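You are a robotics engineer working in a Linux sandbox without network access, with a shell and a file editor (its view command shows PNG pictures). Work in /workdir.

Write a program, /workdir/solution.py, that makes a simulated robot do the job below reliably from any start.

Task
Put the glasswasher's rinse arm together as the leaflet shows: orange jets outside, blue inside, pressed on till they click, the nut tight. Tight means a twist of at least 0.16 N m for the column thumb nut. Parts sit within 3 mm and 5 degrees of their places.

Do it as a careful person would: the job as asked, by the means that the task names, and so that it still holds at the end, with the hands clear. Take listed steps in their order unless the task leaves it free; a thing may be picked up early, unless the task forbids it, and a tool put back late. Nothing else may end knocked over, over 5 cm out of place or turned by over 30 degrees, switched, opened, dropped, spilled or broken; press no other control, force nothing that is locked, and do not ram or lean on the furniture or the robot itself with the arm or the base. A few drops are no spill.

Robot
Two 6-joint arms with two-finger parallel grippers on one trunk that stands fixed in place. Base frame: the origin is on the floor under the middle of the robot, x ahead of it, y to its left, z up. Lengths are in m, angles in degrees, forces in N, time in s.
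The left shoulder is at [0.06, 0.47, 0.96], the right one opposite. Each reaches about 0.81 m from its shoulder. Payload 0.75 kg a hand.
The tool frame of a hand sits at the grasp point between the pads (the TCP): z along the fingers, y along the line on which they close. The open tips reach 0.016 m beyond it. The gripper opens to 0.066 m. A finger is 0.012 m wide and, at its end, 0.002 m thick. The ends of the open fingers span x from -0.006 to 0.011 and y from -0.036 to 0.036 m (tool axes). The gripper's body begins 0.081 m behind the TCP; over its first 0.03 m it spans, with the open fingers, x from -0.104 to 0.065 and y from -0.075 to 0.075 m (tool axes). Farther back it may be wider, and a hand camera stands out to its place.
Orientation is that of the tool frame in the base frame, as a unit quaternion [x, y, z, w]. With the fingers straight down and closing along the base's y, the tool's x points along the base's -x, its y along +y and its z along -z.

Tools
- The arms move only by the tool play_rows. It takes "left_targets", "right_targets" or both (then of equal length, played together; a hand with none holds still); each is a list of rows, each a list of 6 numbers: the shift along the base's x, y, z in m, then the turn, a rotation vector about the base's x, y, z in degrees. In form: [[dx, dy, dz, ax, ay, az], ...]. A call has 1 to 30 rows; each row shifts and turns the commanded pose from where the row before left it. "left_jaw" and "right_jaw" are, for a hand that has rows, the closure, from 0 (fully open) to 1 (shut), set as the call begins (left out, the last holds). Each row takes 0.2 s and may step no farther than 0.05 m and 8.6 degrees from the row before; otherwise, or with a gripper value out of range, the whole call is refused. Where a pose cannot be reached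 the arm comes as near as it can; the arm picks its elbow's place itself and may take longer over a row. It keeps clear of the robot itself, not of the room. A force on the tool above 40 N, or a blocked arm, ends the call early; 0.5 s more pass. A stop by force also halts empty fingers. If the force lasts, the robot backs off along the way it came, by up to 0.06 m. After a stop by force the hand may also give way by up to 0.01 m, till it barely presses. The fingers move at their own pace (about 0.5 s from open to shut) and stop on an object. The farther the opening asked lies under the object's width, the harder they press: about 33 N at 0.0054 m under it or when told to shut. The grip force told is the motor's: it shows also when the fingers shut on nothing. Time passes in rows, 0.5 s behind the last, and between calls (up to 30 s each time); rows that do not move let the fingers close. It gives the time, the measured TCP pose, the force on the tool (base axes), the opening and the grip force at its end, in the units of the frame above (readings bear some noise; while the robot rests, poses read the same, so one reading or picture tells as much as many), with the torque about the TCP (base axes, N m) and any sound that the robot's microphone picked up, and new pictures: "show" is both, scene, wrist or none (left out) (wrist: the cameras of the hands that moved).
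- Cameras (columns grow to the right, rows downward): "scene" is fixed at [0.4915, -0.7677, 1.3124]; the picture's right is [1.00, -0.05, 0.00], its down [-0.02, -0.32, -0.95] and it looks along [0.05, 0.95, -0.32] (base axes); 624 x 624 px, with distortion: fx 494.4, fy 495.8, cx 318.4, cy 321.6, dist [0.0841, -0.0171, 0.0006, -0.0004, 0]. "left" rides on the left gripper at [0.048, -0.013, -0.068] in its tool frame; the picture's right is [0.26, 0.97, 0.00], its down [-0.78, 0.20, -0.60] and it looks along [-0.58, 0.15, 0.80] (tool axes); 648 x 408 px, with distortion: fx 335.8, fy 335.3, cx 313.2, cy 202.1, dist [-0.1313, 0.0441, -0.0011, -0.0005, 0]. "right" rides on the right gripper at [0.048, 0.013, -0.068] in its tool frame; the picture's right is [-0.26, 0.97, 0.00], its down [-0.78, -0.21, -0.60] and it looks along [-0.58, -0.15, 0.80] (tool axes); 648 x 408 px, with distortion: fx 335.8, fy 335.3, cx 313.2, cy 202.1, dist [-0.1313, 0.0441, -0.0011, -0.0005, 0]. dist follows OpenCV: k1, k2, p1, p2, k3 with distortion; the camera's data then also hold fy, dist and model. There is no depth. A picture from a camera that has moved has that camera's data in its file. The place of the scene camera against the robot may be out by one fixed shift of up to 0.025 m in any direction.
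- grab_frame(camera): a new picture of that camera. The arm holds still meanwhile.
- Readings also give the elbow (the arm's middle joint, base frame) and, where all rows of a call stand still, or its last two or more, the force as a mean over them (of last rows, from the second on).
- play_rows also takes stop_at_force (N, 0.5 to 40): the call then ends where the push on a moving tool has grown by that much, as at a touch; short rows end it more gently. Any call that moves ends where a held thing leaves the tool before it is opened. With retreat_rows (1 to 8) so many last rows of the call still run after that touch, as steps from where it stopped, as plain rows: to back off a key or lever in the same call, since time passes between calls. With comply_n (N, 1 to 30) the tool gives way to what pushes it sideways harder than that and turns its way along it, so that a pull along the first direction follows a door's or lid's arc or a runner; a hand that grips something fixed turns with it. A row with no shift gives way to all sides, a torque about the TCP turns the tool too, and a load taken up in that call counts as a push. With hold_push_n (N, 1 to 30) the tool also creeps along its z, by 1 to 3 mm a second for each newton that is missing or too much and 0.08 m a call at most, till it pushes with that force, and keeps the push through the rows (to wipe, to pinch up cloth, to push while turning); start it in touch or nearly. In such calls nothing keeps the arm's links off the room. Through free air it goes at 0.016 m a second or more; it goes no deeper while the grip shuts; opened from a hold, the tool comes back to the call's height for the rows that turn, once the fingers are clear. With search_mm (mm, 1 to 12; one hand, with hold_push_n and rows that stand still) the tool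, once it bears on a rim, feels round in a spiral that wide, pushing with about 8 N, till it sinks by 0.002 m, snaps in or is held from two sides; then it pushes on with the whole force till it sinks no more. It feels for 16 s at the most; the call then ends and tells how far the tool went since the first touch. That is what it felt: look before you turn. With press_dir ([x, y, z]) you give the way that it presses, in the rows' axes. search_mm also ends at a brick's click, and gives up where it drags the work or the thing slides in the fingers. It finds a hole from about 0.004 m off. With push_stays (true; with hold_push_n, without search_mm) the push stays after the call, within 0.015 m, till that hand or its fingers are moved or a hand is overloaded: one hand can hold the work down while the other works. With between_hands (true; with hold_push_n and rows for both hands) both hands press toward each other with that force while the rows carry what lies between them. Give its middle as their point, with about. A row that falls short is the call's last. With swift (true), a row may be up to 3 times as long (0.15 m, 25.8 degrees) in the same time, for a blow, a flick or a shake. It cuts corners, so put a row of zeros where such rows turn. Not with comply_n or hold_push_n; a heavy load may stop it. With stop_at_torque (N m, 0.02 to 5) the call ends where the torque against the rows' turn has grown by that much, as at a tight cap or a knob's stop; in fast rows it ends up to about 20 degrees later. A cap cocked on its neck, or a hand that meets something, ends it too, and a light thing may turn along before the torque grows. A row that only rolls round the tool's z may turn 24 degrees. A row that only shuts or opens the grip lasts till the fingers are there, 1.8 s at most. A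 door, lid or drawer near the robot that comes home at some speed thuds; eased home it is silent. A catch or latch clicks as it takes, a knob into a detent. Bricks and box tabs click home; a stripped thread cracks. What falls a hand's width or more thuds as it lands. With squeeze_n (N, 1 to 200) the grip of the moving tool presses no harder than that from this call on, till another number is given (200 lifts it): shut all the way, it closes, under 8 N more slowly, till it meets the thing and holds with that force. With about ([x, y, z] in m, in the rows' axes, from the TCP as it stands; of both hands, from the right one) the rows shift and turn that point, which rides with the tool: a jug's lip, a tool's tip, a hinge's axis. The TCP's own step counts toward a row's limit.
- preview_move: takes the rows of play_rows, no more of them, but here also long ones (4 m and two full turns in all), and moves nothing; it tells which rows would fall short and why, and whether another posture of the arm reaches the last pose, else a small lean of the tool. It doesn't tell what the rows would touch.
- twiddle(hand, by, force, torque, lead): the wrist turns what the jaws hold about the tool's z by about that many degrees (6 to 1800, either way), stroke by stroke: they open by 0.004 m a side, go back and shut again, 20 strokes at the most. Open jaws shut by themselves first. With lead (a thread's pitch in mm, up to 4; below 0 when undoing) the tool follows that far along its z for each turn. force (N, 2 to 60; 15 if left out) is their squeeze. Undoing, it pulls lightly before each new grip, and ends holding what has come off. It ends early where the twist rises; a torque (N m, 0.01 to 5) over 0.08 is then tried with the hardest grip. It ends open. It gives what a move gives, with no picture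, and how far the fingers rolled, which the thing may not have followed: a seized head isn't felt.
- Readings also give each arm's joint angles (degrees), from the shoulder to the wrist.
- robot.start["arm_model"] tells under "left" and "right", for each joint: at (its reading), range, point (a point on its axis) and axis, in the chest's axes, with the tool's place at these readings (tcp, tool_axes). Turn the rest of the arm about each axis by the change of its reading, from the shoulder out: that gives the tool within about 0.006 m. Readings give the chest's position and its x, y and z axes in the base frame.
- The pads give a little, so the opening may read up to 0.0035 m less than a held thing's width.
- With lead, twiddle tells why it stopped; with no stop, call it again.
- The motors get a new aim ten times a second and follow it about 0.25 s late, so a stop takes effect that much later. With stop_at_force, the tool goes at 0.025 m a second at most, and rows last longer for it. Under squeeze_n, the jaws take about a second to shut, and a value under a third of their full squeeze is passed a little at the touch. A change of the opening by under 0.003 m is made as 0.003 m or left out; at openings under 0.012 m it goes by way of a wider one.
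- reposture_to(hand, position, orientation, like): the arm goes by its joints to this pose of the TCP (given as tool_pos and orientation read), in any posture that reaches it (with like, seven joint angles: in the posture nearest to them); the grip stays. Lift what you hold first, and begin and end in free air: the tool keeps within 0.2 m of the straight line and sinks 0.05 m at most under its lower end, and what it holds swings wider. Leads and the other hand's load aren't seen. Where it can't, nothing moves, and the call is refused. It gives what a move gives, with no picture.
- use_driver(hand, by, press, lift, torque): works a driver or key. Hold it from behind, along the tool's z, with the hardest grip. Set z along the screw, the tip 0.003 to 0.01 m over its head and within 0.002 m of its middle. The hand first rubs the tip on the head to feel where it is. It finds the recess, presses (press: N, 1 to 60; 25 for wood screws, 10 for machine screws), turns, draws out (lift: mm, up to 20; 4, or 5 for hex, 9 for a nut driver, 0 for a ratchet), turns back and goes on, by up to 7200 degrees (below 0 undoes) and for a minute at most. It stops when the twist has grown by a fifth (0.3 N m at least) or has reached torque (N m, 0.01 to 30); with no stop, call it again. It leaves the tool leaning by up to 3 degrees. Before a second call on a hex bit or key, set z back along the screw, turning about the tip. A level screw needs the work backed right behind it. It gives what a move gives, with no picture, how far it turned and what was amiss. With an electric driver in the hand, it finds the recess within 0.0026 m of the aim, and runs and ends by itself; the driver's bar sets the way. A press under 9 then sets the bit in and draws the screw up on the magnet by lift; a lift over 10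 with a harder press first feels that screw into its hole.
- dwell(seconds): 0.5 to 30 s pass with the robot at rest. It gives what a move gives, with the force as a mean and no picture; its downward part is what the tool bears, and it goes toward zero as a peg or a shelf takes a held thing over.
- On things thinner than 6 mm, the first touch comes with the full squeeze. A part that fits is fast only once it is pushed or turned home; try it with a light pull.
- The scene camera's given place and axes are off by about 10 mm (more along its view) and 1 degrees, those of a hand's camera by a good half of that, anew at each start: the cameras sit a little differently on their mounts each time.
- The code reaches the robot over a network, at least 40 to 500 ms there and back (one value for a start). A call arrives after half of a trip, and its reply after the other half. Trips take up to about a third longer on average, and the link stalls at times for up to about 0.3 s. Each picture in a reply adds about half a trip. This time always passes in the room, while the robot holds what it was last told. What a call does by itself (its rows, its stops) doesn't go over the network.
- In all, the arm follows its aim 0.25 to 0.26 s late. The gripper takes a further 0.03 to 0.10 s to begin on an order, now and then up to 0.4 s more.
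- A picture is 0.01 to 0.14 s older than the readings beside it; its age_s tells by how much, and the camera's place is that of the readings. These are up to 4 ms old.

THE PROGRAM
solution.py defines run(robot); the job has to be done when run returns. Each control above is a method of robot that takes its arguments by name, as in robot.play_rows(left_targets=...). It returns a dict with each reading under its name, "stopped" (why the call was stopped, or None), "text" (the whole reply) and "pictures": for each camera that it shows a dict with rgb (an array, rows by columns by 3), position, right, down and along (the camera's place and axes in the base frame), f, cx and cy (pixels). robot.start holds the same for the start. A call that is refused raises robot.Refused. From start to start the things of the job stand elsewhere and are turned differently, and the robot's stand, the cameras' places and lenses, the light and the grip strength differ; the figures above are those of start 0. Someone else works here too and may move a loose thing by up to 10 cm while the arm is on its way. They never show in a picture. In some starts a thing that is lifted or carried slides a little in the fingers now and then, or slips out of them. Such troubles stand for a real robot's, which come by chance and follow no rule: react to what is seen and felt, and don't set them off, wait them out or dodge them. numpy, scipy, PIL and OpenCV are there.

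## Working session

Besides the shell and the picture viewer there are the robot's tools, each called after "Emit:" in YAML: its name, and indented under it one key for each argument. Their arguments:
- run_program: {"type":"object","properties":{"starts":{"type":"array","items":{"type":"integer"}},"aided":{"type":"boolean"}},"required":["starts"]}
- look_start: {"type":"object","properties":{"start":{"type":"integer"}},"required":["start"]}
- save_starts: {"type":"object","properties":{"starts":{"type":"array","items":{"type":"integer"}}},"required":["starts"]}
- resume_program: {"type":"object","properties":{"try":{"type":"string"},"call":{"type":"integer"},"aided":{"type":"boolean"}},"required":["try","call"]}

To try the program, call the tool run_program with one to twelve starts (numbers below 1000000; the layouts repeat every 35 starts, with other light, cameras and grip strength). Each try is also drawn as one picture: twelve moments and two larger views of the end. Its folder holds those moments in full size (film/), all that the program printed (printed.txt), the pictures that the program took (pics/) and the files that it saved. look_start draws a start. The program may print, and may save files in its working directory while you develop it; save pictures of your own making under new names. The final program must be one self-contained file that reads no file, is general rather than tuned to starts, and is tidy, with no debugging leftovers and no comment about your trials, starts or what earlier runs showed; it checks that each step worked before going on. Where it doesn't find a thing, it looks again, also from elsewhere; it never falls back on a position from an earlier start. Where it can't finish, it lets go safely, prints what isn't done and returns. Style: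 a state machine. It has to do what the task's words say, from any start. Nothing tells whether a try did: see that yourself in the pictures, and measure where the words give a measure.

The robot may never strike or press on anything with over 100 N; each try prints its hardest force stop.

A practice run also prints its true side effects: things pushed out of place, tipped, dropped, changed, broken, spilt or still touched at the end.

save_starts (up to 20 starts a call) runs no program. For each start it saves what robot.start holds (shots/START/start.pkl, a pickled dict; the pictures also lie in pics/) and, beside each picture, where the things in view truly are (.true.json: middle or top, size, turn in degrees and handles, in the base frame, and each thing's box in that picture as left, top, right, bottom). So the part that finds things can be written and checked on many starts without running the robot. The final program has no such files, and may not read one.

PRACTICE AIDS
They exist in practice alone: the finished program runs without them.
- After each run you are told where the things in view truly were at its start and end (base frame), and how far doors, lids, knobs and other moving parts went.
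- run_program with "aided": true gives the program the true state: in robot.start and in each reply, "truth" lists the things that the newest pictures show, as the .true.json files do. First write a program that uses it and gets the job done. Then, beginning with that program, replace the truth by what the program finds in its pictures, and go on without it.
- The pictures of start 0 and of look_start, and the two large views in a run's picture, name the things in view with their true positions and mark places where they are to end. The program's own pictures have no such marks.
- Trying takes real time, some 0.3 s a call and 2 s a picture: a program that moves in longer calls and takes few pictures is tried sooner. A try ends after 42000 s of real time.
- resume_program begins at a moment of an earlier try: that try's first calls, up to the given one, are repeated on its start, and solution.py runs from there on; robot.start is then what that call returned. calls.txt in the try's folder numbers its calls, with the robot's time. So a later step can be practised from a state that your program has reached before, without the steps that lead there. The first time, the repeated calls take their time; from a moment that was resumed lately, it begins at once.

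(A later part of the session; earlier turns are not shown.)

View /workdir/dev/e035c.png

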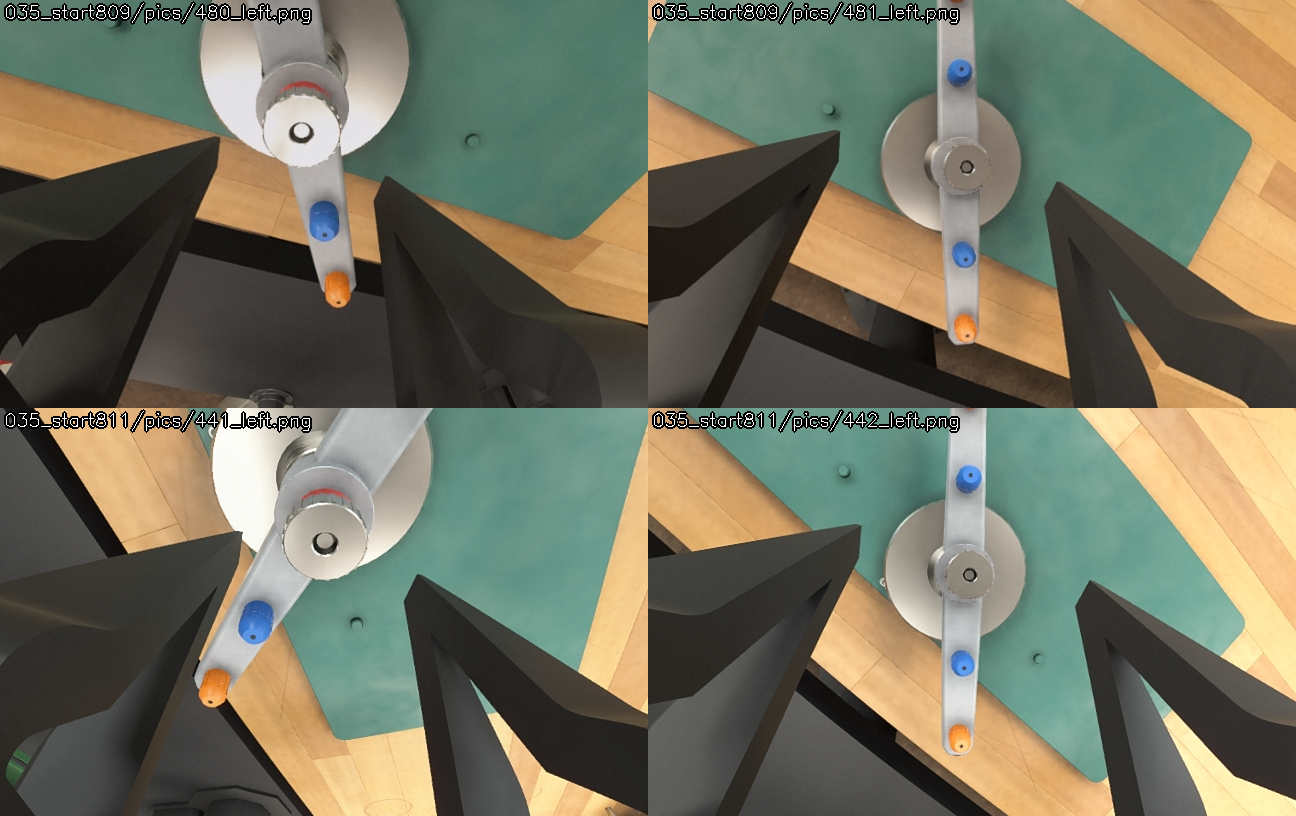

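```bash
cd /workdir && sed -n 1,330p src/90_job*
```

```text
# ------------------------------------------------------------------ the job

PECKS = np.array([(0, 0, 0), (0, 0, 0), (1.3, 0, 0), (0.6, 1.3, 0), (0.6, -1.3, 0), (-1.3, 0, 0)]) * MM
STIRS = (1.2 * MM, 2.2 * MM)
# The rinse arm rocks on its column, so a spigot gives way outward under a jet: by a share of its radius.
ARM_PLAY, SPIGOT_GIVE = 3.6 * DEG, 0.006
HARDEST_PRESS = 34
ASTRIDE_COLUMN = 20 * MM
NUT_GRIP = 8 * MM
TIGHT_TWIST = 0.26
MOST_SETBACKS = 8
MOST_SEARCHES = 6
MOST_PRESSES = 8
MOST_STEPS = 500


def aligned(tool, hold, axis, place):
    """The tool's pose, turned as little as need be, that has the held part at a place and along an axis."""
    axes = turn_onto((tool @ hold)[:3, 2], axis) @ tool[:3, :3]
    return frame(axes, place - axes @ hold[:3, 3])


def squared(shape, hold):
    """A part's pose in the tool frame, once the closing pads have brought it to the middle and squared it up."""
    axis = hold[:3, 2]
    axes = turn_onto(axis, axis * ([0, 1, 0] if abs(axis[1]) > 0.7 else [1, 0, 1])) @ hold[:3, :3]
    middle = UP * 0.016 * (shape is ARM)
    hold = frame(axes, carry(hold, middle) * [1, 0, 1] - axes @ middle)
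    return hold @ FLIP if GRIPS[shape].flips and hold[2, 2] > 0 else hold


def fit_to_mount(load):
    """Whether a part is held so that it can go onto its seat, the fingertips staying clear of what is under it."""
    shape, hold = load.part.shape, load.hold
    tips = carry(inverse(hold), np.vstack(both_fingers(FINGER_TIP, load.opening)))
    if shape is NUT and abs(hold[0, 3]) > 2.2 * MM:
        return False
    upright = GRIPS[shape].mountable(hold, (4 if shape is NUT else 8) * DEG)
    return bool(upright) and tips[:, 2].min() > shape.low - 2 * MM


class Job(Mover):
    """The state machine. Each state is a method that returns the next state, or None at the end."""

    def __init__(self, robot):
        super().__init__(Rig(robot))
        self.part = self.hand = self.planner = self.choice = None
        self.surveys = self.presses = self.unheard = 0
        self.inspected = False

    # ---- getting to know the place

    def survey(self):
        """Both cameras look over the board; their pictures calibrate the arms and show where the parts lie."""
        self.surveys += 1
        if self.surveys > 3:
            return self.finish
        views = []
        for hand in self.hands:
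            self.rig.take_command(hand)
        for pair in SURVEY:
            tools = [frame(attitude(*np.radians(p[3:])), p[:3] + UP * 0.01 * (self.surveys - 1)) for p in pair]
            goals = {hand: hand.joints_for(tool) for hand, tool in zip(self.hands, tools)}
            paths = {hand: hand.path_by_joints(q) for hand, q in goals.items() if not np.isnan(q).any()}
            if paths and self.rig.follow(paths, rest=2, look=True):
                views += [self.rig.view(hand) for hand in paths]
        misfit, matches = calibrate(self.hands, views) if len(views) >= 12 else (math.inf, 0)
        board = Board.find(views) if misfit < 2.5 and matches > 100 else None
        if board is None:
            for hand in self.hands:
                hand.set_errors(np.zeros(15))
            return self.survey
        scene = self.scene = Scene(self.hands, board, clutter_heights(views, board))
        for part in sorted(scene.parts, key=lambda part: -part.shape.radius * (part.shape is not NUT)):
            find_again(part, views, scene)
        return self.choose

    def choose(self):
        """Turns to the next part in the leaflet's order; of two jets alike, to the easier one."""
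        scene = self.scene
        if self.unlatched() and all(sum(jet.done for jet in jets) == 2 for jets in scene.jets()):
            return self.press_home
        todo = [part for part in scene.parts if not part.done]
        if not todo:
            return self.finish if self.inspected else self.inspect
        if self.part is None or self.part.name != todo[0].name:
            self.presses = 0
            for hand in self.hands:
                hand.shunned.clear()
        found = [part for part in todo if part.name == todo[0].name and part.pose is not None and not part.mounted]
        self.part = (found + todo)[0]
        if len(found) > 1:
            self.part = min(found, key=lambda part: scene.planner(part).pick(part.pose, roughly=True).cost)
        if self.part.mounted:
            return self.verify
        if self.part.pose is None:
            return self.seek
        return self.stand_column if self.part is scene.column else self.look_closely

    def look_at(self, point, distance, earlier=(), hands=None, near=None):
        """A view of a point by an empty hand, in a list; an empty list if there is no way to see it."""
        obstacles, eyes = self.scene.obstacles(), [view.eye for view in earlier]
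        empty = [hand for hand in self.hands if not hand.load]
        hand, q = look_pose(hands or empty, obstacles, point, distance, eyes, near)
        if hand is None:
            hand, q = look_pose(empty, obstacles, point, distance + 0.05, eyes)
        if hand is None:
            return []
        self.hand = hand
        return [self.travel(hand, q, look=True, opening=FULL_OPENING)]

    def seek(self):
        """Looks for a part that isn't where it was: round that place, all over the board, and last on its seat."""
        part, scene = self.part, self.scene
        sweep = carry(scene.board.pose, [(x, y, 0) for x in (-0.28, -0.14, 0, 0.14, 0.3) for y in (-0.12, 0.06)])
        views, refuted = [], []
        if part.pose is not None:
            last = part.pose[:3, 3] * [1, 1, 0] + UP * BOARD
            sweep = [last, last, last] + sorted(sweep, key=lambda point: np.linalg.norm(point - last))
            refuted = [(part.shape, part.pose)] * (part.searches % 2)
        part.pose = None
        part.searches += 1
        for point in sweep if part.searches <= MOST_SEARCHES else ():
            views += self.look_at(point, WIDE, views)
            if views and find_again(part, views[-4:], scene, refuted):
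                return self.choose
        if part.placed and part.spigot in [seat.spigot for seat in scene.seats(part)]:
            scene.mount(part, part.spigot)
        raise Setback(f'the {part.name} is nowhere to be seen')

    def look_closely(self):
        part, scene = self.part, self.scene
        choice = scene.planner(part, roughly=True).pick(part.pose, roughly=True)
        near = choice.hand.joints_for(hover_over(choice.tool)) if np.isfinite(choice.cost) else None
        views = self.look_at(middle_of(part), CLOSE, hands=None if near is None else [choice.hand], near=near)
        if not (views and find_again(part, views, scene)):
            views += self.look_at(middle_of(part), CLOSE + 0.03, views)
            if not (views and find_again(part, views, scene)):
                return self.seek
        return self.pick

    # ---- taking and carrying

    def grasp(self, choice):
        """Closes the fingers on the current part; False if it isn't as expected from near."""
        part, hand = self.part, choice.hand
        self.hand = hand
        view = self.travel(hand, hand.joints_for(hover_over(choice.tool)), look=True, opening=choice.opening)
        fit = fit_from_near(part, view, self.scene)
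        if fit.score < 0.45:
            return False
        tool = fit.pose @ inverse(part.pose) @ choice.tool
        part.pose = fit.pose
        point = choice.hold[:3, 3] * (part.shape not in (ARM, COLUMN))
        self.glide(hand, shifted(tool, UP * 9 * MM))
        self.settle(hand, shifted(tool, UP * 9 * MM), 1.5 * MM, point, 3 * MM)
        self.glide(hand, tool, 0.025, free=False)
        self.settle(hand, tool, 0.8 * MM, point, 1.6 * MM, 3)
        hold = inverse(hand.pose) @ part.pose
        self.set_jaws(hand, 0)
        if abs(hand.opening - choice.width + 1.2 * MM) > 2.2 * MM:
            raise Setback(f'the fingers missed the {part.name}')
        if part.shape is not COLUMN:
            hand.load = Load(part, squared(part.shape, hold), hand.opening)
        return True

    def release(self, opening, rise):
        """Lets go and draws the hand up; returns its view from there."""
        self.let_go({self.hand: opening})
        return self.follow(self.hand, self.hand.path_up(rise), look=True)

    def stand_column(self):
        """The column is too heavy to lift. If it overhangs the board or stands too far off, it is slid."""
        column, scene = self.part, self.scene
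        views = self.look_at(middle_of(column), CLOSE + 0.04, hands=self.hands[:1])
        if not (views and find_again(column, views, scene)):
            return self.seek
        stand = scene.best_stand()
        shift = (stand - column.pose[:3, 3]) * [1, 1, 0]
        if np.linalg.norm(shift) < 12 * MM or column.moves >= 3:
            column.pose = frame(None, column.pose[:3, 3])
            column.done = True
            return self.choose
        column.moves += 1
        choice = plan_slide(self.hands, scene.obstacles(column), column.pose, shift)
        if not np.isfinite(choice.cost) or not self.grasp(choice):
            raise Setback('the column could not be gripped')
        hand = self.hand
        upright = frame(turn_onto(column.pose[:3, 2], UP) @ column.pose[:3, :3], stand)
        goal = upright @ inverse(column.pose) @ hand.pose
        self.drag(hand, goal, 9 * unit(shift) + 4 * UP)
        self.relax(hand)
        column.pose = frame(None, stand + (hand.pose - goal)[:3, 3] * [1, 1, 0])
        self.release(choice.opening + 0.01, 0.06)
        return self.stand_column

    def pick(self):
        """Takes the part up. If it is hemmed in, the rinse arm is turned aside, or the fingers make do with less."""
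        part, scene = self.part, self.scene
        self.planner = scene.planner(part)
        for rooms in ROOMS:
            choice = self.planner.pick(part.pose, rooms=rooms)
            if np.isfinite(choice.cost):
                break
            turn = scene.arm.mounted and part.turns < 3 and scene.best_turn(part, rooms)
            if turn:
                part.turns += 1
                return functools.partial(self.turn_arm, *turn)
        else:
            raise Setback(f'no hand can take the {part.name} where it lies')
        if not self.grasp(choice):
            raise Setback(f'the {part.name} is not where it was')
        hand, part.placed, part.screwed = self.hand, False, 0
        self.glide(hand, shifted(hand.pose, UP * 10 * MM))
        fit_in_hand(hand.load, self.glide(hand, hover_over(choice.tool), look=True))
        return self.carry

    def turn_arm(self, angle, choice):
        scene, hand = self.scene, choice.hand
        self.part, scene.arm.done = scene.arm, False
        if not self.grasp(choice):
            raise Setback('the rinse arm is not where it was')
        scene.mount(scene.arm)
        steps = np.linspace(0, angle, math.ceil(abs(angle) / (5 * DEG)) + 1)[1:]
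        path = hand.joints_for(np.array([swung(hand.pose, scene.arm.pose[:3, 3], step) for step in steps]))
        if not np.abs(np.diff([hand.q, *path], axis=0)).max() < 20 * DEG:
            raise Setback('the rinse arm cannot be turned that far')
        self.follow(hand, list(path), free=False)
        scene.yaw += angle
        scene.restack()
        return functools.partial(self.verify, self.release(choice.opening, 0.045))

    def carry(self):
        """Decides, by how the part lies in the hand, whether it goes onto its seat or is laid down first."""
        part, load = self.part, self.hand.load
        self.choice = self.planner.place(self.hand, load.hold, load.opening + 1.2 * MM, fit_to_mount(load))
        if self.choice is None or not np.isfinite(self.choice.cost):
            raise Setback(f'there is no place to bring the {part.name}')
        if self.choice.seat is None:
            return self.lay_down
        return {JET: self.set_jet, NUT: self.set_nut}.get(part.shape, self.thread_on)

    def lay_down(self):
        part, hand, choice = self.part, self.hand, self.choice
        stage, load = choice.tool @ choice.hold, hand.load
        fit_in_hand(load, self.travel(hand, hand.joints_for(hover_over(choice.tool)), look=True))
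        tool = aligned(choice.tool, load.hold, stage[:3, 2], stage[:3, 3])
        self.glide(hand, shifted(tool, UP * 9 * MM))
        self.lower(hand, tool, (3 * MM, -1.5 * MM), load.hold[:3, 3])
        part.pose = plain(part.shape, self.scene.board.rest(part.shape, hand.pose @ load.hold))
        self.release(choice.opening + 4 * MM, 0.035)
        part.moves += 1
        if part.moves > 3:
            raise Setback(f'the {part.name} keeps lying awkwardly')
        return self.look_closely if self.scene.column.done else self.choose

    def look_over_seat(self, tool, seat):
        """Holds the part beside and above its seat and brings both up to date.

        Returns the view, and the state to go on with if the part can't be mounted as planned.
        """
        part, hand, scene = self.part, self.hand, self.scene
        view = self.travel(hand, hand.joints_for(seat.lookout(hand, tool, part.shape)), look=True)
        fit_in_hand(hand.load, view)
        if not fit_assembly(view, scene):
            return view, self.find_seat
        pose = tool @ hand.load.hold
        astray = np.linalg.norm((pose - scene.seat_of(part.shape, seat.spigot))[:2, 3])
        if astray < 15 * MM and fit_to_mount(hand.load) and tilt_of(pose) < 12 * DEG:
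            return view, None
        return view, self.replan

    def replan(self):
        self.part.plans += 1
        if self.part.plans % 3 == 0:
            raise Setback(f'the {self.part.name} does not line up with its seat')
        self.planner = self.scene.planner(self.part)
        return self.carry

    def find_seat(self):
        """Looks for the column with the other hand, since it isn't seen where it was."""
        scene, holder, views = self.scene, self.hand, []
        bare = len(scene.stack()) == 1
        found = False
        while not found:
            view = self.look_at(middle_of(scene.column), WIDE, views) if len(views) < 3 else []
            if not view:
                raise Setback('the column is not where it was')
            views += view
            found = find_again(scene.column, views, scene) if bare else fit_assembly(views[-1], scene, 0.11)
        self.hand = holder
        if bare and np.linalg.norm((scene.best_stand() - scene.column.pose[:3, 3])[:2]) > 20 * MM:
            scene.column.done, scene.column.moves = False, 0
            return self.put_aside
        return self.replan

    # ---- mounting

    def thread_on(self):
        """Slides the ring, the arm or the collar down the column."""
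        part, hand, choice = self.part, self.hand, self.choice
        _, instead = self.look_over_seat(choice.tool, choice.seat)
        if instead:
            return instead
        hold, slide = hand.load.hold, choice.seat.slide
        point = hold[:3, 3]
        tool = aligned(choice.tool, hold, UP, self.scene.seat_of(part.shape)[:3, 3])
        self.glide(hand, shifted(tool, UP * (slide + 7 * MM)))
        self.settle(hand, shifted(tool, UP * (slide + 7 * MM)), 1 * MM, point, 3 * MM)
        heights = np.r_[np.arange(slide - 7 * MM, 3 * MM, -8 * MM), -1 * MM]
        if self.lower(hand, tool, heights, point, STIRS) > max(slide - 19 * MM, 4.5 * MM):
            self.glide(hand, shifted(tool, UP * (slide + 10 * MM)), free=False)
            raise Setback(f'the {part.name} caught on the stud')
        self.relax(hand)
        part.pose = hand.pose @ hold
        self.scene.mount(part)
        return functools.partial(self.verify, self.release(choice.opening, 0.045))

    def ease_down(self):
        """Runs the open fingers down both sides of the column, onto a part that may hang on it askew."""
        part, scene = self.part, self.scene
        seat, = scene.seats(part)
        choice = plan_ease(self.hands, scene.obstacles(*scene.stack()), part.shape, seat)
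        if not np.isfinite(choice.cost):
            return functools.partial(self.verify, eased=True)
        hand = self.hand = choice.hand
        above, point = shifted(choice.tool, UP * (seat.slide + seat.GAP)), FINGER_TIP.mean(0) * [1, 0, 1]
        part.pose = shifted(part.pose, UP * (seat.slide + seat.GAP))
        try:
            self.travel(hand, hand.joints_for(above), opening=ASTRIDE_COLUMN)
```

```bash
cd /workdir && sed -n 330,720p src/90_job*
```

```text
            self.travel(hand, hand.joints_for(above), opening=ASTRIDE_COLUMN)
        finally:
            scene.restack()
        self.settle(hand, above, 1 * MM, point, 4 * MM)
        self.lower(hand, choice.tool, np.r_[np.arange(seat.slide, 3 * MM, -8 * MM), 0], point, STIRS)
        return functools.partial(self.verify, self.release(0.05, 0.045), eased=True)

    def set_jet(self):
        """Puts a jet over its spigot and presses it on.

        If the jet misses and is held up too high, the spigot is nearer to the camera than it looks.
        """
        part, hand, scene, choice = self.part, self.hand, self.scene, self.choice
        x, tool, seat, wanted = choice.seat.spigot, choice.tool, choice.seat, self.rig.latched + 1
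        rise = 0.0
        for attempt, peck in enumerate(PECKS):
            view, instead = self.look_over_seat(tool, seat)
            if instead:
                return instead
            sighted = sight_spigot(view, scene, x)
            place = scene.seat_of(JET, x)[:3, 3] if sighted is None else sighted
            place = place + rise * (view.eye - place) / (view.eye - place)[2]
            hold, outward = hand.load.hold, level(scene.yaw) * np.sign(x)
            point = hold[:3, 3]
            aim = place + outward * abs(x) * SPIGOT_GIVE + rot_z(heading(outward)) @ peck
            tool = aligned(tool, hold, UP + outward * 0.4 * ARM_PLAY, aim)
            if sighted is None and attempt == 0:
                continue
            above = shifted(tool, UP * (seat.slide + 6 * MM))
            self.glide(hand, shifted(above, UP * 6 * MM))
            self.glide(hand, above, 0.025)
            self.settle(hand, above, 0.6 * MM, point, 3 * MM)
            height = self.lower(hand, tool, np.arange(seat.slide - 3 * MM, -11 * MM, -4 * MM), point)
            if height < seat.slide - abs(x) * ARM_PLAY - 2.2 * MM or self.rig.latched >= wanted:
                scene.mount(part, x)
                self.press([hand], wanted)
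                return functools.partial(self.verify, self.release(choice.opening, 0.03))
            rise = np.clip(rise + 0.7 * (height - seat.slide + 0.7 * abs(x) * ARM_PLAY), 0, 4 * MM)
            self.glide(hand, shifted(above, UP * 6 * MM), free=False)
        raise Setback(f'the {part.name} would not go over its spigot')

    def unlatched(self):
        """How many of the mounted jets have yet to click."""
        return max(0, sum(map(len, self.scene.jets())) - self.rig.latched - self.unheard)

    def press(self, hands, wanted):
        """Presses ever harder on the jets in these hands, till so many are latched, they slide, or the column tips."""
        starts = {hand: hand.q + hand.middle + hand.sense * LAG_HALF_BAND for hand in hands}
        lopsided, before = abs(sum(hand.load.part.spigot for hand in hands)) > 0.1, hands[0].pose
        heights = []

        def push(force):
            self.send_both({hand: [start + self.pushing(hand, -force * UP, hand.load.hold[:3, 3])]
                            for hand, start in starts.items()}, rest=2)
            heights.append([(hand.pose @ hand.load.hold)[2, 3] for hand in hands])
            return np.subtract(heights[0], heights[-1]).max()

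        for force in np.arange(4 if lopsided else 9, HARDEST_PRESS, 2.5):
            if self.rig.latched >= wanted or push(force) > (2.5 if lopsided else 7) * MM or \
                    max(np.linalg.norm(hand.force) for hand in hands) > HARDEST_PRESS:
                break
        if lopsided:
            self.glide(hands[0], before, 0.025, free=False)
        elif len(heights) > 1:
            push(9)

    def press_home(self):
        """Takes the two jets of one colour, one in each hand, and presses on both at once to keep the column level."""
        scene, pairs = self.scene, self.scene.jets()
        jets = pairs[-1 if self.presses == MOST_PRESSES // 2 else 0]
        self.part = jets[self.presses % 2]
        self.presses += 1
        if self.presses > MOST_PRESSES:
            self.unheard, self.presses = self.unheard + self.unlatched(), 0
            return self.choose
        obstacles = scene.obstacles(*jets)
        choices = plan_pair(self.hands, obstacles, [jet.pose for jet in jets]) or \
            {jets.index(self.part): plan_press(self.hands, obstacles, self.part.pose)}
        for index, choice in choices.items():
            self.part = jets[index]
            self.part.done = False
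            if not (np.isfinite(choice.cost) and self.grasp(choice)):
                raise Setback(f'the {self.part.name} could not be gripped on its spigot')
        self.press([choice.hand for choice in choices.values()], self.rig.latched + self.unlatched())
        self.let_go({choice.hand: choice.opening for choice in choices.values()})
        for choice in choices.values():
            self.hand = choice.hand
            self.follow(self.hand, self.hand.path_up(0.03))
        scene.restack()
        if self.unlatched():
            raise Setback('a jet has not clicked')
        return self.choose

    def set_nut(self):
        """Sets the nut on the stud and gives it its first turn before letting go."""
        part, hand, choice = self.part, self.hand, self.choice
        for peck in PECKS:
            _, instead = self.look_over_seat(choice.tool, choice.seat)
            if instead:
                return instead
            point, slide = hand.load.hold[:3, 3], choice.seat.slide
            axes = attitude(heading(-choice.tool[:3, 0]))
            tool = frame(axes, self.scene.seat_of(NUT)[:3, 3] + 0.8 * peck - axes @ point)
            above = shifted(tool, UP * (slide + 5 * MM))
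            self.glide(hand, shifted(above, UP * 6 * MM))
            self.glide(hand, above, 0.025)
            self.settle(hand, above, 0.5 * MM, point)
            if self.lower(hand, tool, np.array([2, -2, -5]) * MM, point) < 2.5 * MM:
                self.roll(hand, STROKE[1])
                self.relax(hand)
                before = hand.pose
                self.glide(hand, shifted(before, UP * 6 * MM), 0.025, free=False)
                if hand.pose[2, 3] < before[2, 3] + 3 * MM:
                    self.relax(hand)
                    part.screwed = STROKE[1] - STROKE[0]
                    self.scene.mount(part)
                    part.pose = plain(NUT, hand.pose @ hand.load.hold)
                    hand.load = None
                    return self.screw_nut
            self.follow(hand, hand.path_up(above[2, 3] + 8 * MM - hand.pose[2, 3]), free=False)
        raise Setback('the thumb nut would not start on its thread')

    def regrip_nut(self, squeeze, push):
        """Opens, rolls back and grips the nut anew from straight above; returns the command without the push."""
        nut, hand = self.part, self.hand
        self.set_jaws(hand, 0.043)
        view = self.roll(hand, STROKE[0], look=True)
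        guess = slide(NUT, frame(None, nut.pose[:3, 3]), [view], 7 * MM)[0]
        fit = Fit(NUT, guess, freedom(1.5 * MM, rise=0.7 * MM), [view], reaches=(5, 3, 3))
        if fit.score < 0.4:
            raise Setback('the thumb nut is not where it was')
        nut.pose = fit.pose
        tool = frame(attitude(heading(-hand.pose[:3, 0])), nut.pose[:3, 3] + UP * NUT_GRIP)
        self.settle(hand, tool, 0.8 * MM, slack=1.5 * MM, tries=6)
        self.set_jaws(hand, 0, squeeze)
        if abs(hand.opening - 0.0286) > 2.5 * MM:
            raise Setback('the fingers missed the thumb nut')
        free = hand.command.copy()
        self.send(hand, [free + self.pushing(hand, -push * UP)])
        return free

    def screw_nut(self):
        """Runs the nut down stroke by stroke; near its seat in short turns, till the twist says that it is tight."""
        nut, hand = self.part, self.hand
        idle, rising = [], False
        while not nut.tight:
            travel = nut.screwed / (2 * math.pi) * THREAD_PITCH
            if travel > NUT_TRAVEL + 5 * MM:
                nut.screwed = 0
                raise Setback('the thumb nut does not come tight')
            far = travel < NUT_TRAVEL - 4 * MM
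            free = self.regrip_nut(*((15, 4) if far else (200, 8)))
            start = hand.q[5]
            while hand.command[5] < STROKE[1] - DEG and not nut.tight:
                self.roll(hand, min(STROKE[1], hand.command[5] + (110 if far else 7 if rising else 20) * DEG))
                twist = -hand.torques[5] - min(np.median(idle + [0.05]), 0.12)
                if twist > 0.75 * TIGHT_TWIST:
                    self.send(hand, [])
                    twist = (twist - hand.torques[5] - min(np.median(idle + [0.05]), 0.12)) / 2
                rising |= twist > 0.08 and not far
                idle += [] if rising else [-hand.torques[5]]
                nut.tight = twist > TIGHT_TWIST
            nut.screwed += hand.q[5] - start
            nut.pose = shifted(nut.pose, -UP * THREAD_PITCH * (hand.q[5] - start) / (2 * math.pi))
            self.send(hand, [np.r_[free[:5], hand.q[5]]])
        return functools.partial(self.verify, self.release(0.05, 0.04))

    # ---- checking

    def verify(self, view=None, eased=False):
        """Makes sure that the part is on its seat; takes it as loose again if it isn't seen there from any side."""
        part, scene = self.part, self.scene
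        views, located = [view] if view else [], False
        for attempt in range(4):
            if attempt or not views:
                views += self.look_at(middle_of(part), CLOSE + 0.02 * attempt, views)
            if not views or not fit_assembly(views[-1], scene):
                continue
            located = True
            if seen_in_place(part, views[-1], scene):
                if part.shape is NUT and not part.tight:
                    return self.reach_nut
                part.done = True
                return self.choose
        if part.shape in (RING, ARM, COLLAR) and not eased:
            return self.ease_down
        if located or not (part.tight or part.shape is JET):
            part.mounted = part.tight = False
        raise Setback(f'the {part.name} is not seen on its seat')

    def reach_nut(self):
        """Comes back over a nut that is on its thread but not yet tight."""
        nut = self.part
        tools = np.array([frame(attitude(yaw), nut.pose[:3, 3] + UP * 0.04) for yaw in TURNS])
        options = [(hand, q) for hand in self.hands for q in hand.joints_for(tools) if not np.isnan(q).any()]
        if not options:
            raise Setback('no hand can turn the thumb nut')
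        hand, q = min(options, key=lambda option: abs(option[1][5] - STROKE[0]) + posture_costs(option[1]))
        self.hand = hand
        fit_assembly(self.travel(hand, q, look=True, opening=0.05), self.scene)
        self.glide(hand, frame(hand.pose_at(q)[:3, :3], nut.pose[:3, 3] + UP * (NUT_GRIP + 2 * MM)), 0.04)
        return self.screw_nut

    def inspect(self):
        """A last look at the whole. What that doesn't show is checked from near, and any repair calls for another."""
        scene = self.scene
        doubted = [part for part in scene.parts if part.shape in (JET, NUT)]
        for view in self.look_at(middle_of(scene.arm), WIDE):
            if fit_assembly(view, scene):
                doubted = [part for part in doubted if not seen_in_place(part, view, scene)]
        for part in doubted:
            part.done = False
        self.inspected = True
        return self.choose

    def recover(self, setback):
        """Gets the hand into free air and goes on from what is then known, or gives up on a part that keeps failing."""
        print(f'Setback: {setback}.')
        part, scene = self.part, self.scene
        if part is None:
            return self.survey
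        part.setbacks += 1
        self.inspected = False
        for hand in self.hands:
            if hand is self.hand or not parked(hand):
                hand.shunned.append(hand.q)
                if hand.load and (hand.tied or hand.opening < hand.load.opening - 4 * MM):
                    self.lose_load(hand)
                self.draw_off(hand)
        holder = next((hand for hand in self.hands if hand.load), None)
        if holder:
            self.hand = holder
            return self.put_aside if part.setbacks % 2 == 0 or part.setbacks >= MOST_SETBACKS else self.carry
        if part.pose is not None and part not in scene.stack():
            part.pose = plain(part.shape, scene.board.rest(part.shape, part.pose))
        return self.finish if part.setbacks >= MOST_SETBACKS else self.choose

    def lose_load(self, hand):
        """Notes where the part left the hand. Right over a seat, it may well have landed on that."""
        part = hand.load.part
        if not part.mounted:
            part.pose = hand.pose @ hand.load.hold
            for seat in self.scene.seats(part):
                if np.linalg.norm((seat.pose - part.pose)[:2, 3]) < 8 * MM:
                    self.scene.mount(part, seat.spigot)
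        hand.load = None

    def put_aside(self):
        """Lays the load down, so that it can be taken anew."""
        load, scene = self.hand.load, self.scene
        self.planner = scene.planner(self.part, roughly=True)
        self.choice = self.planner.place(self.hand, load.hold, load.opening + 1.2 * MM, may_mount=False)
        if self.choice is None or not np.isfinite(self.choice.cost) or self.part.setbacks > MOST_SETBACKS + 1:
            return self.finish
        return self.lay_down

    def finish(self):
        """Lets go of what is held, takes both hands clear and says what isn't done."""
        if self.scene is None:
            print('Not done: the parts board was not found, so nothing is put together.')
            return None
        for hand in self.hands:
            for move in (self.set_down, self.park):
                try:
                    move(hand)
                except Setback as setback:
                    print(f'While clearing off: {setback}.')
        missing = [part.name for part in self.scene.parts if not part.done]
        missing += ['a jet was not heard to click'] * bool(self.unheard or self.unlatched())
        print('Not done: ' + ', '.join(missing) + '.' if missing else 'The rinse arm is put together.')
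        return None


def run(robot):
    """Steps through the states. A fit that fails on odd pictures counts as a setback like any other."""
    job = Job(robot)
    state = job.survey
    for _ in range(MOST_STEPS):
        try:
            state = state()
        except (Setback, ValueError, cv2.error) as setback:
            state = functools.partial(job.recover, setback)
        if state is None:
            return
    job.finish()
```

```bash
cd /workdir && grep -n -E "open\(|imwrite|imread|pickle|truth|TODO|debug|trace|STOP|sleep|np\.load|np\.save|start [0-9]|trial|earlier run" solution.py; echo ---; grep -n "print(" solution.py; echo ---; grep -n "#" solution.py; echo ---; python -m py_compile solution.py && echo compiles; rm -rf __pycache__; cmp solution.py runs/035_start800/solution.py && echo "identical to the tested file"
```

```text
1493:    hands = hands if np.trace(reaches) < np.trace(reaches[::-1]) else hands[::-1]
---
2559:        print(f'Setback: {setback}.')
2601:            print('Not done: the parts board was not found, so nothing is put together.')
2608:                    print(f'While clearing off: {setback}.')
2611:        print('Not done: ' + ', '.join(missing) + '.' if missing else 'The rinse arm is put together.')
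---
17:# ------------------------------------------------------------------ geometry
117:# ------------------------------------------------------------------ the arms' kinematics
168:# ------------------------------------------------------------------ pictures
291:# ------------------------------------------------------------------ one arm with its hand and camera
294:# Each joint rests somewhere in a band round its command: friction sets the width, weight the middle.
496:# ------------------------------------------------------------------ self-calibration
503:# One finger in tool axes, y counted outward from the inner face of its tip.
678:# ------------------------------------------------------------------ the parts' shapes
823:# ------------------------------------------------------------------ fitting a shape to pictures
915:# ------------------------------------------------------------------ finding things
1055:# How each kind of part stands out from above: size of its patch, margin round it, height, angles to try, stride.
1103:# ------------------------------------------------------------------ keeping clear of things
1131:# Margins are kept beside and below the hand's body, its fingertips and the rest of its fingers. Those below zero
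1132:# let the sloping fingers graze what they pass. Spare is how much wider than a part the fingers open.
1140:# Pairs of the least room that a grasp must have and the room that it should have, from the usual to the last resort.
1205:# ------------------------------------------------------------------ ways to hold the parts
1264:# ------------------------------------------------------------------ choosing a hand and a grasp
1525:# ------------------------------------------------------------------ the job's parts and their seats
1528:# How high each part's own origin sits on the column, or a jet's on the arm.
1687:# ------------------------------------------------------------------ moving a hand
1859:# ------------------------------------------------------------------ keeping track of the parts
2013:# ------------------------------------------------------------------ the job
2017:# The rinse arm rocks on its column, so a spigot gives way outward under a jet: by a share of its radius.
2063:    # ---- getting to know the place
2154:    # ---- taking and carrying
2309:    # ---- mounting
2509:    # ---- checking
---
compiles
identical to the tested file
```

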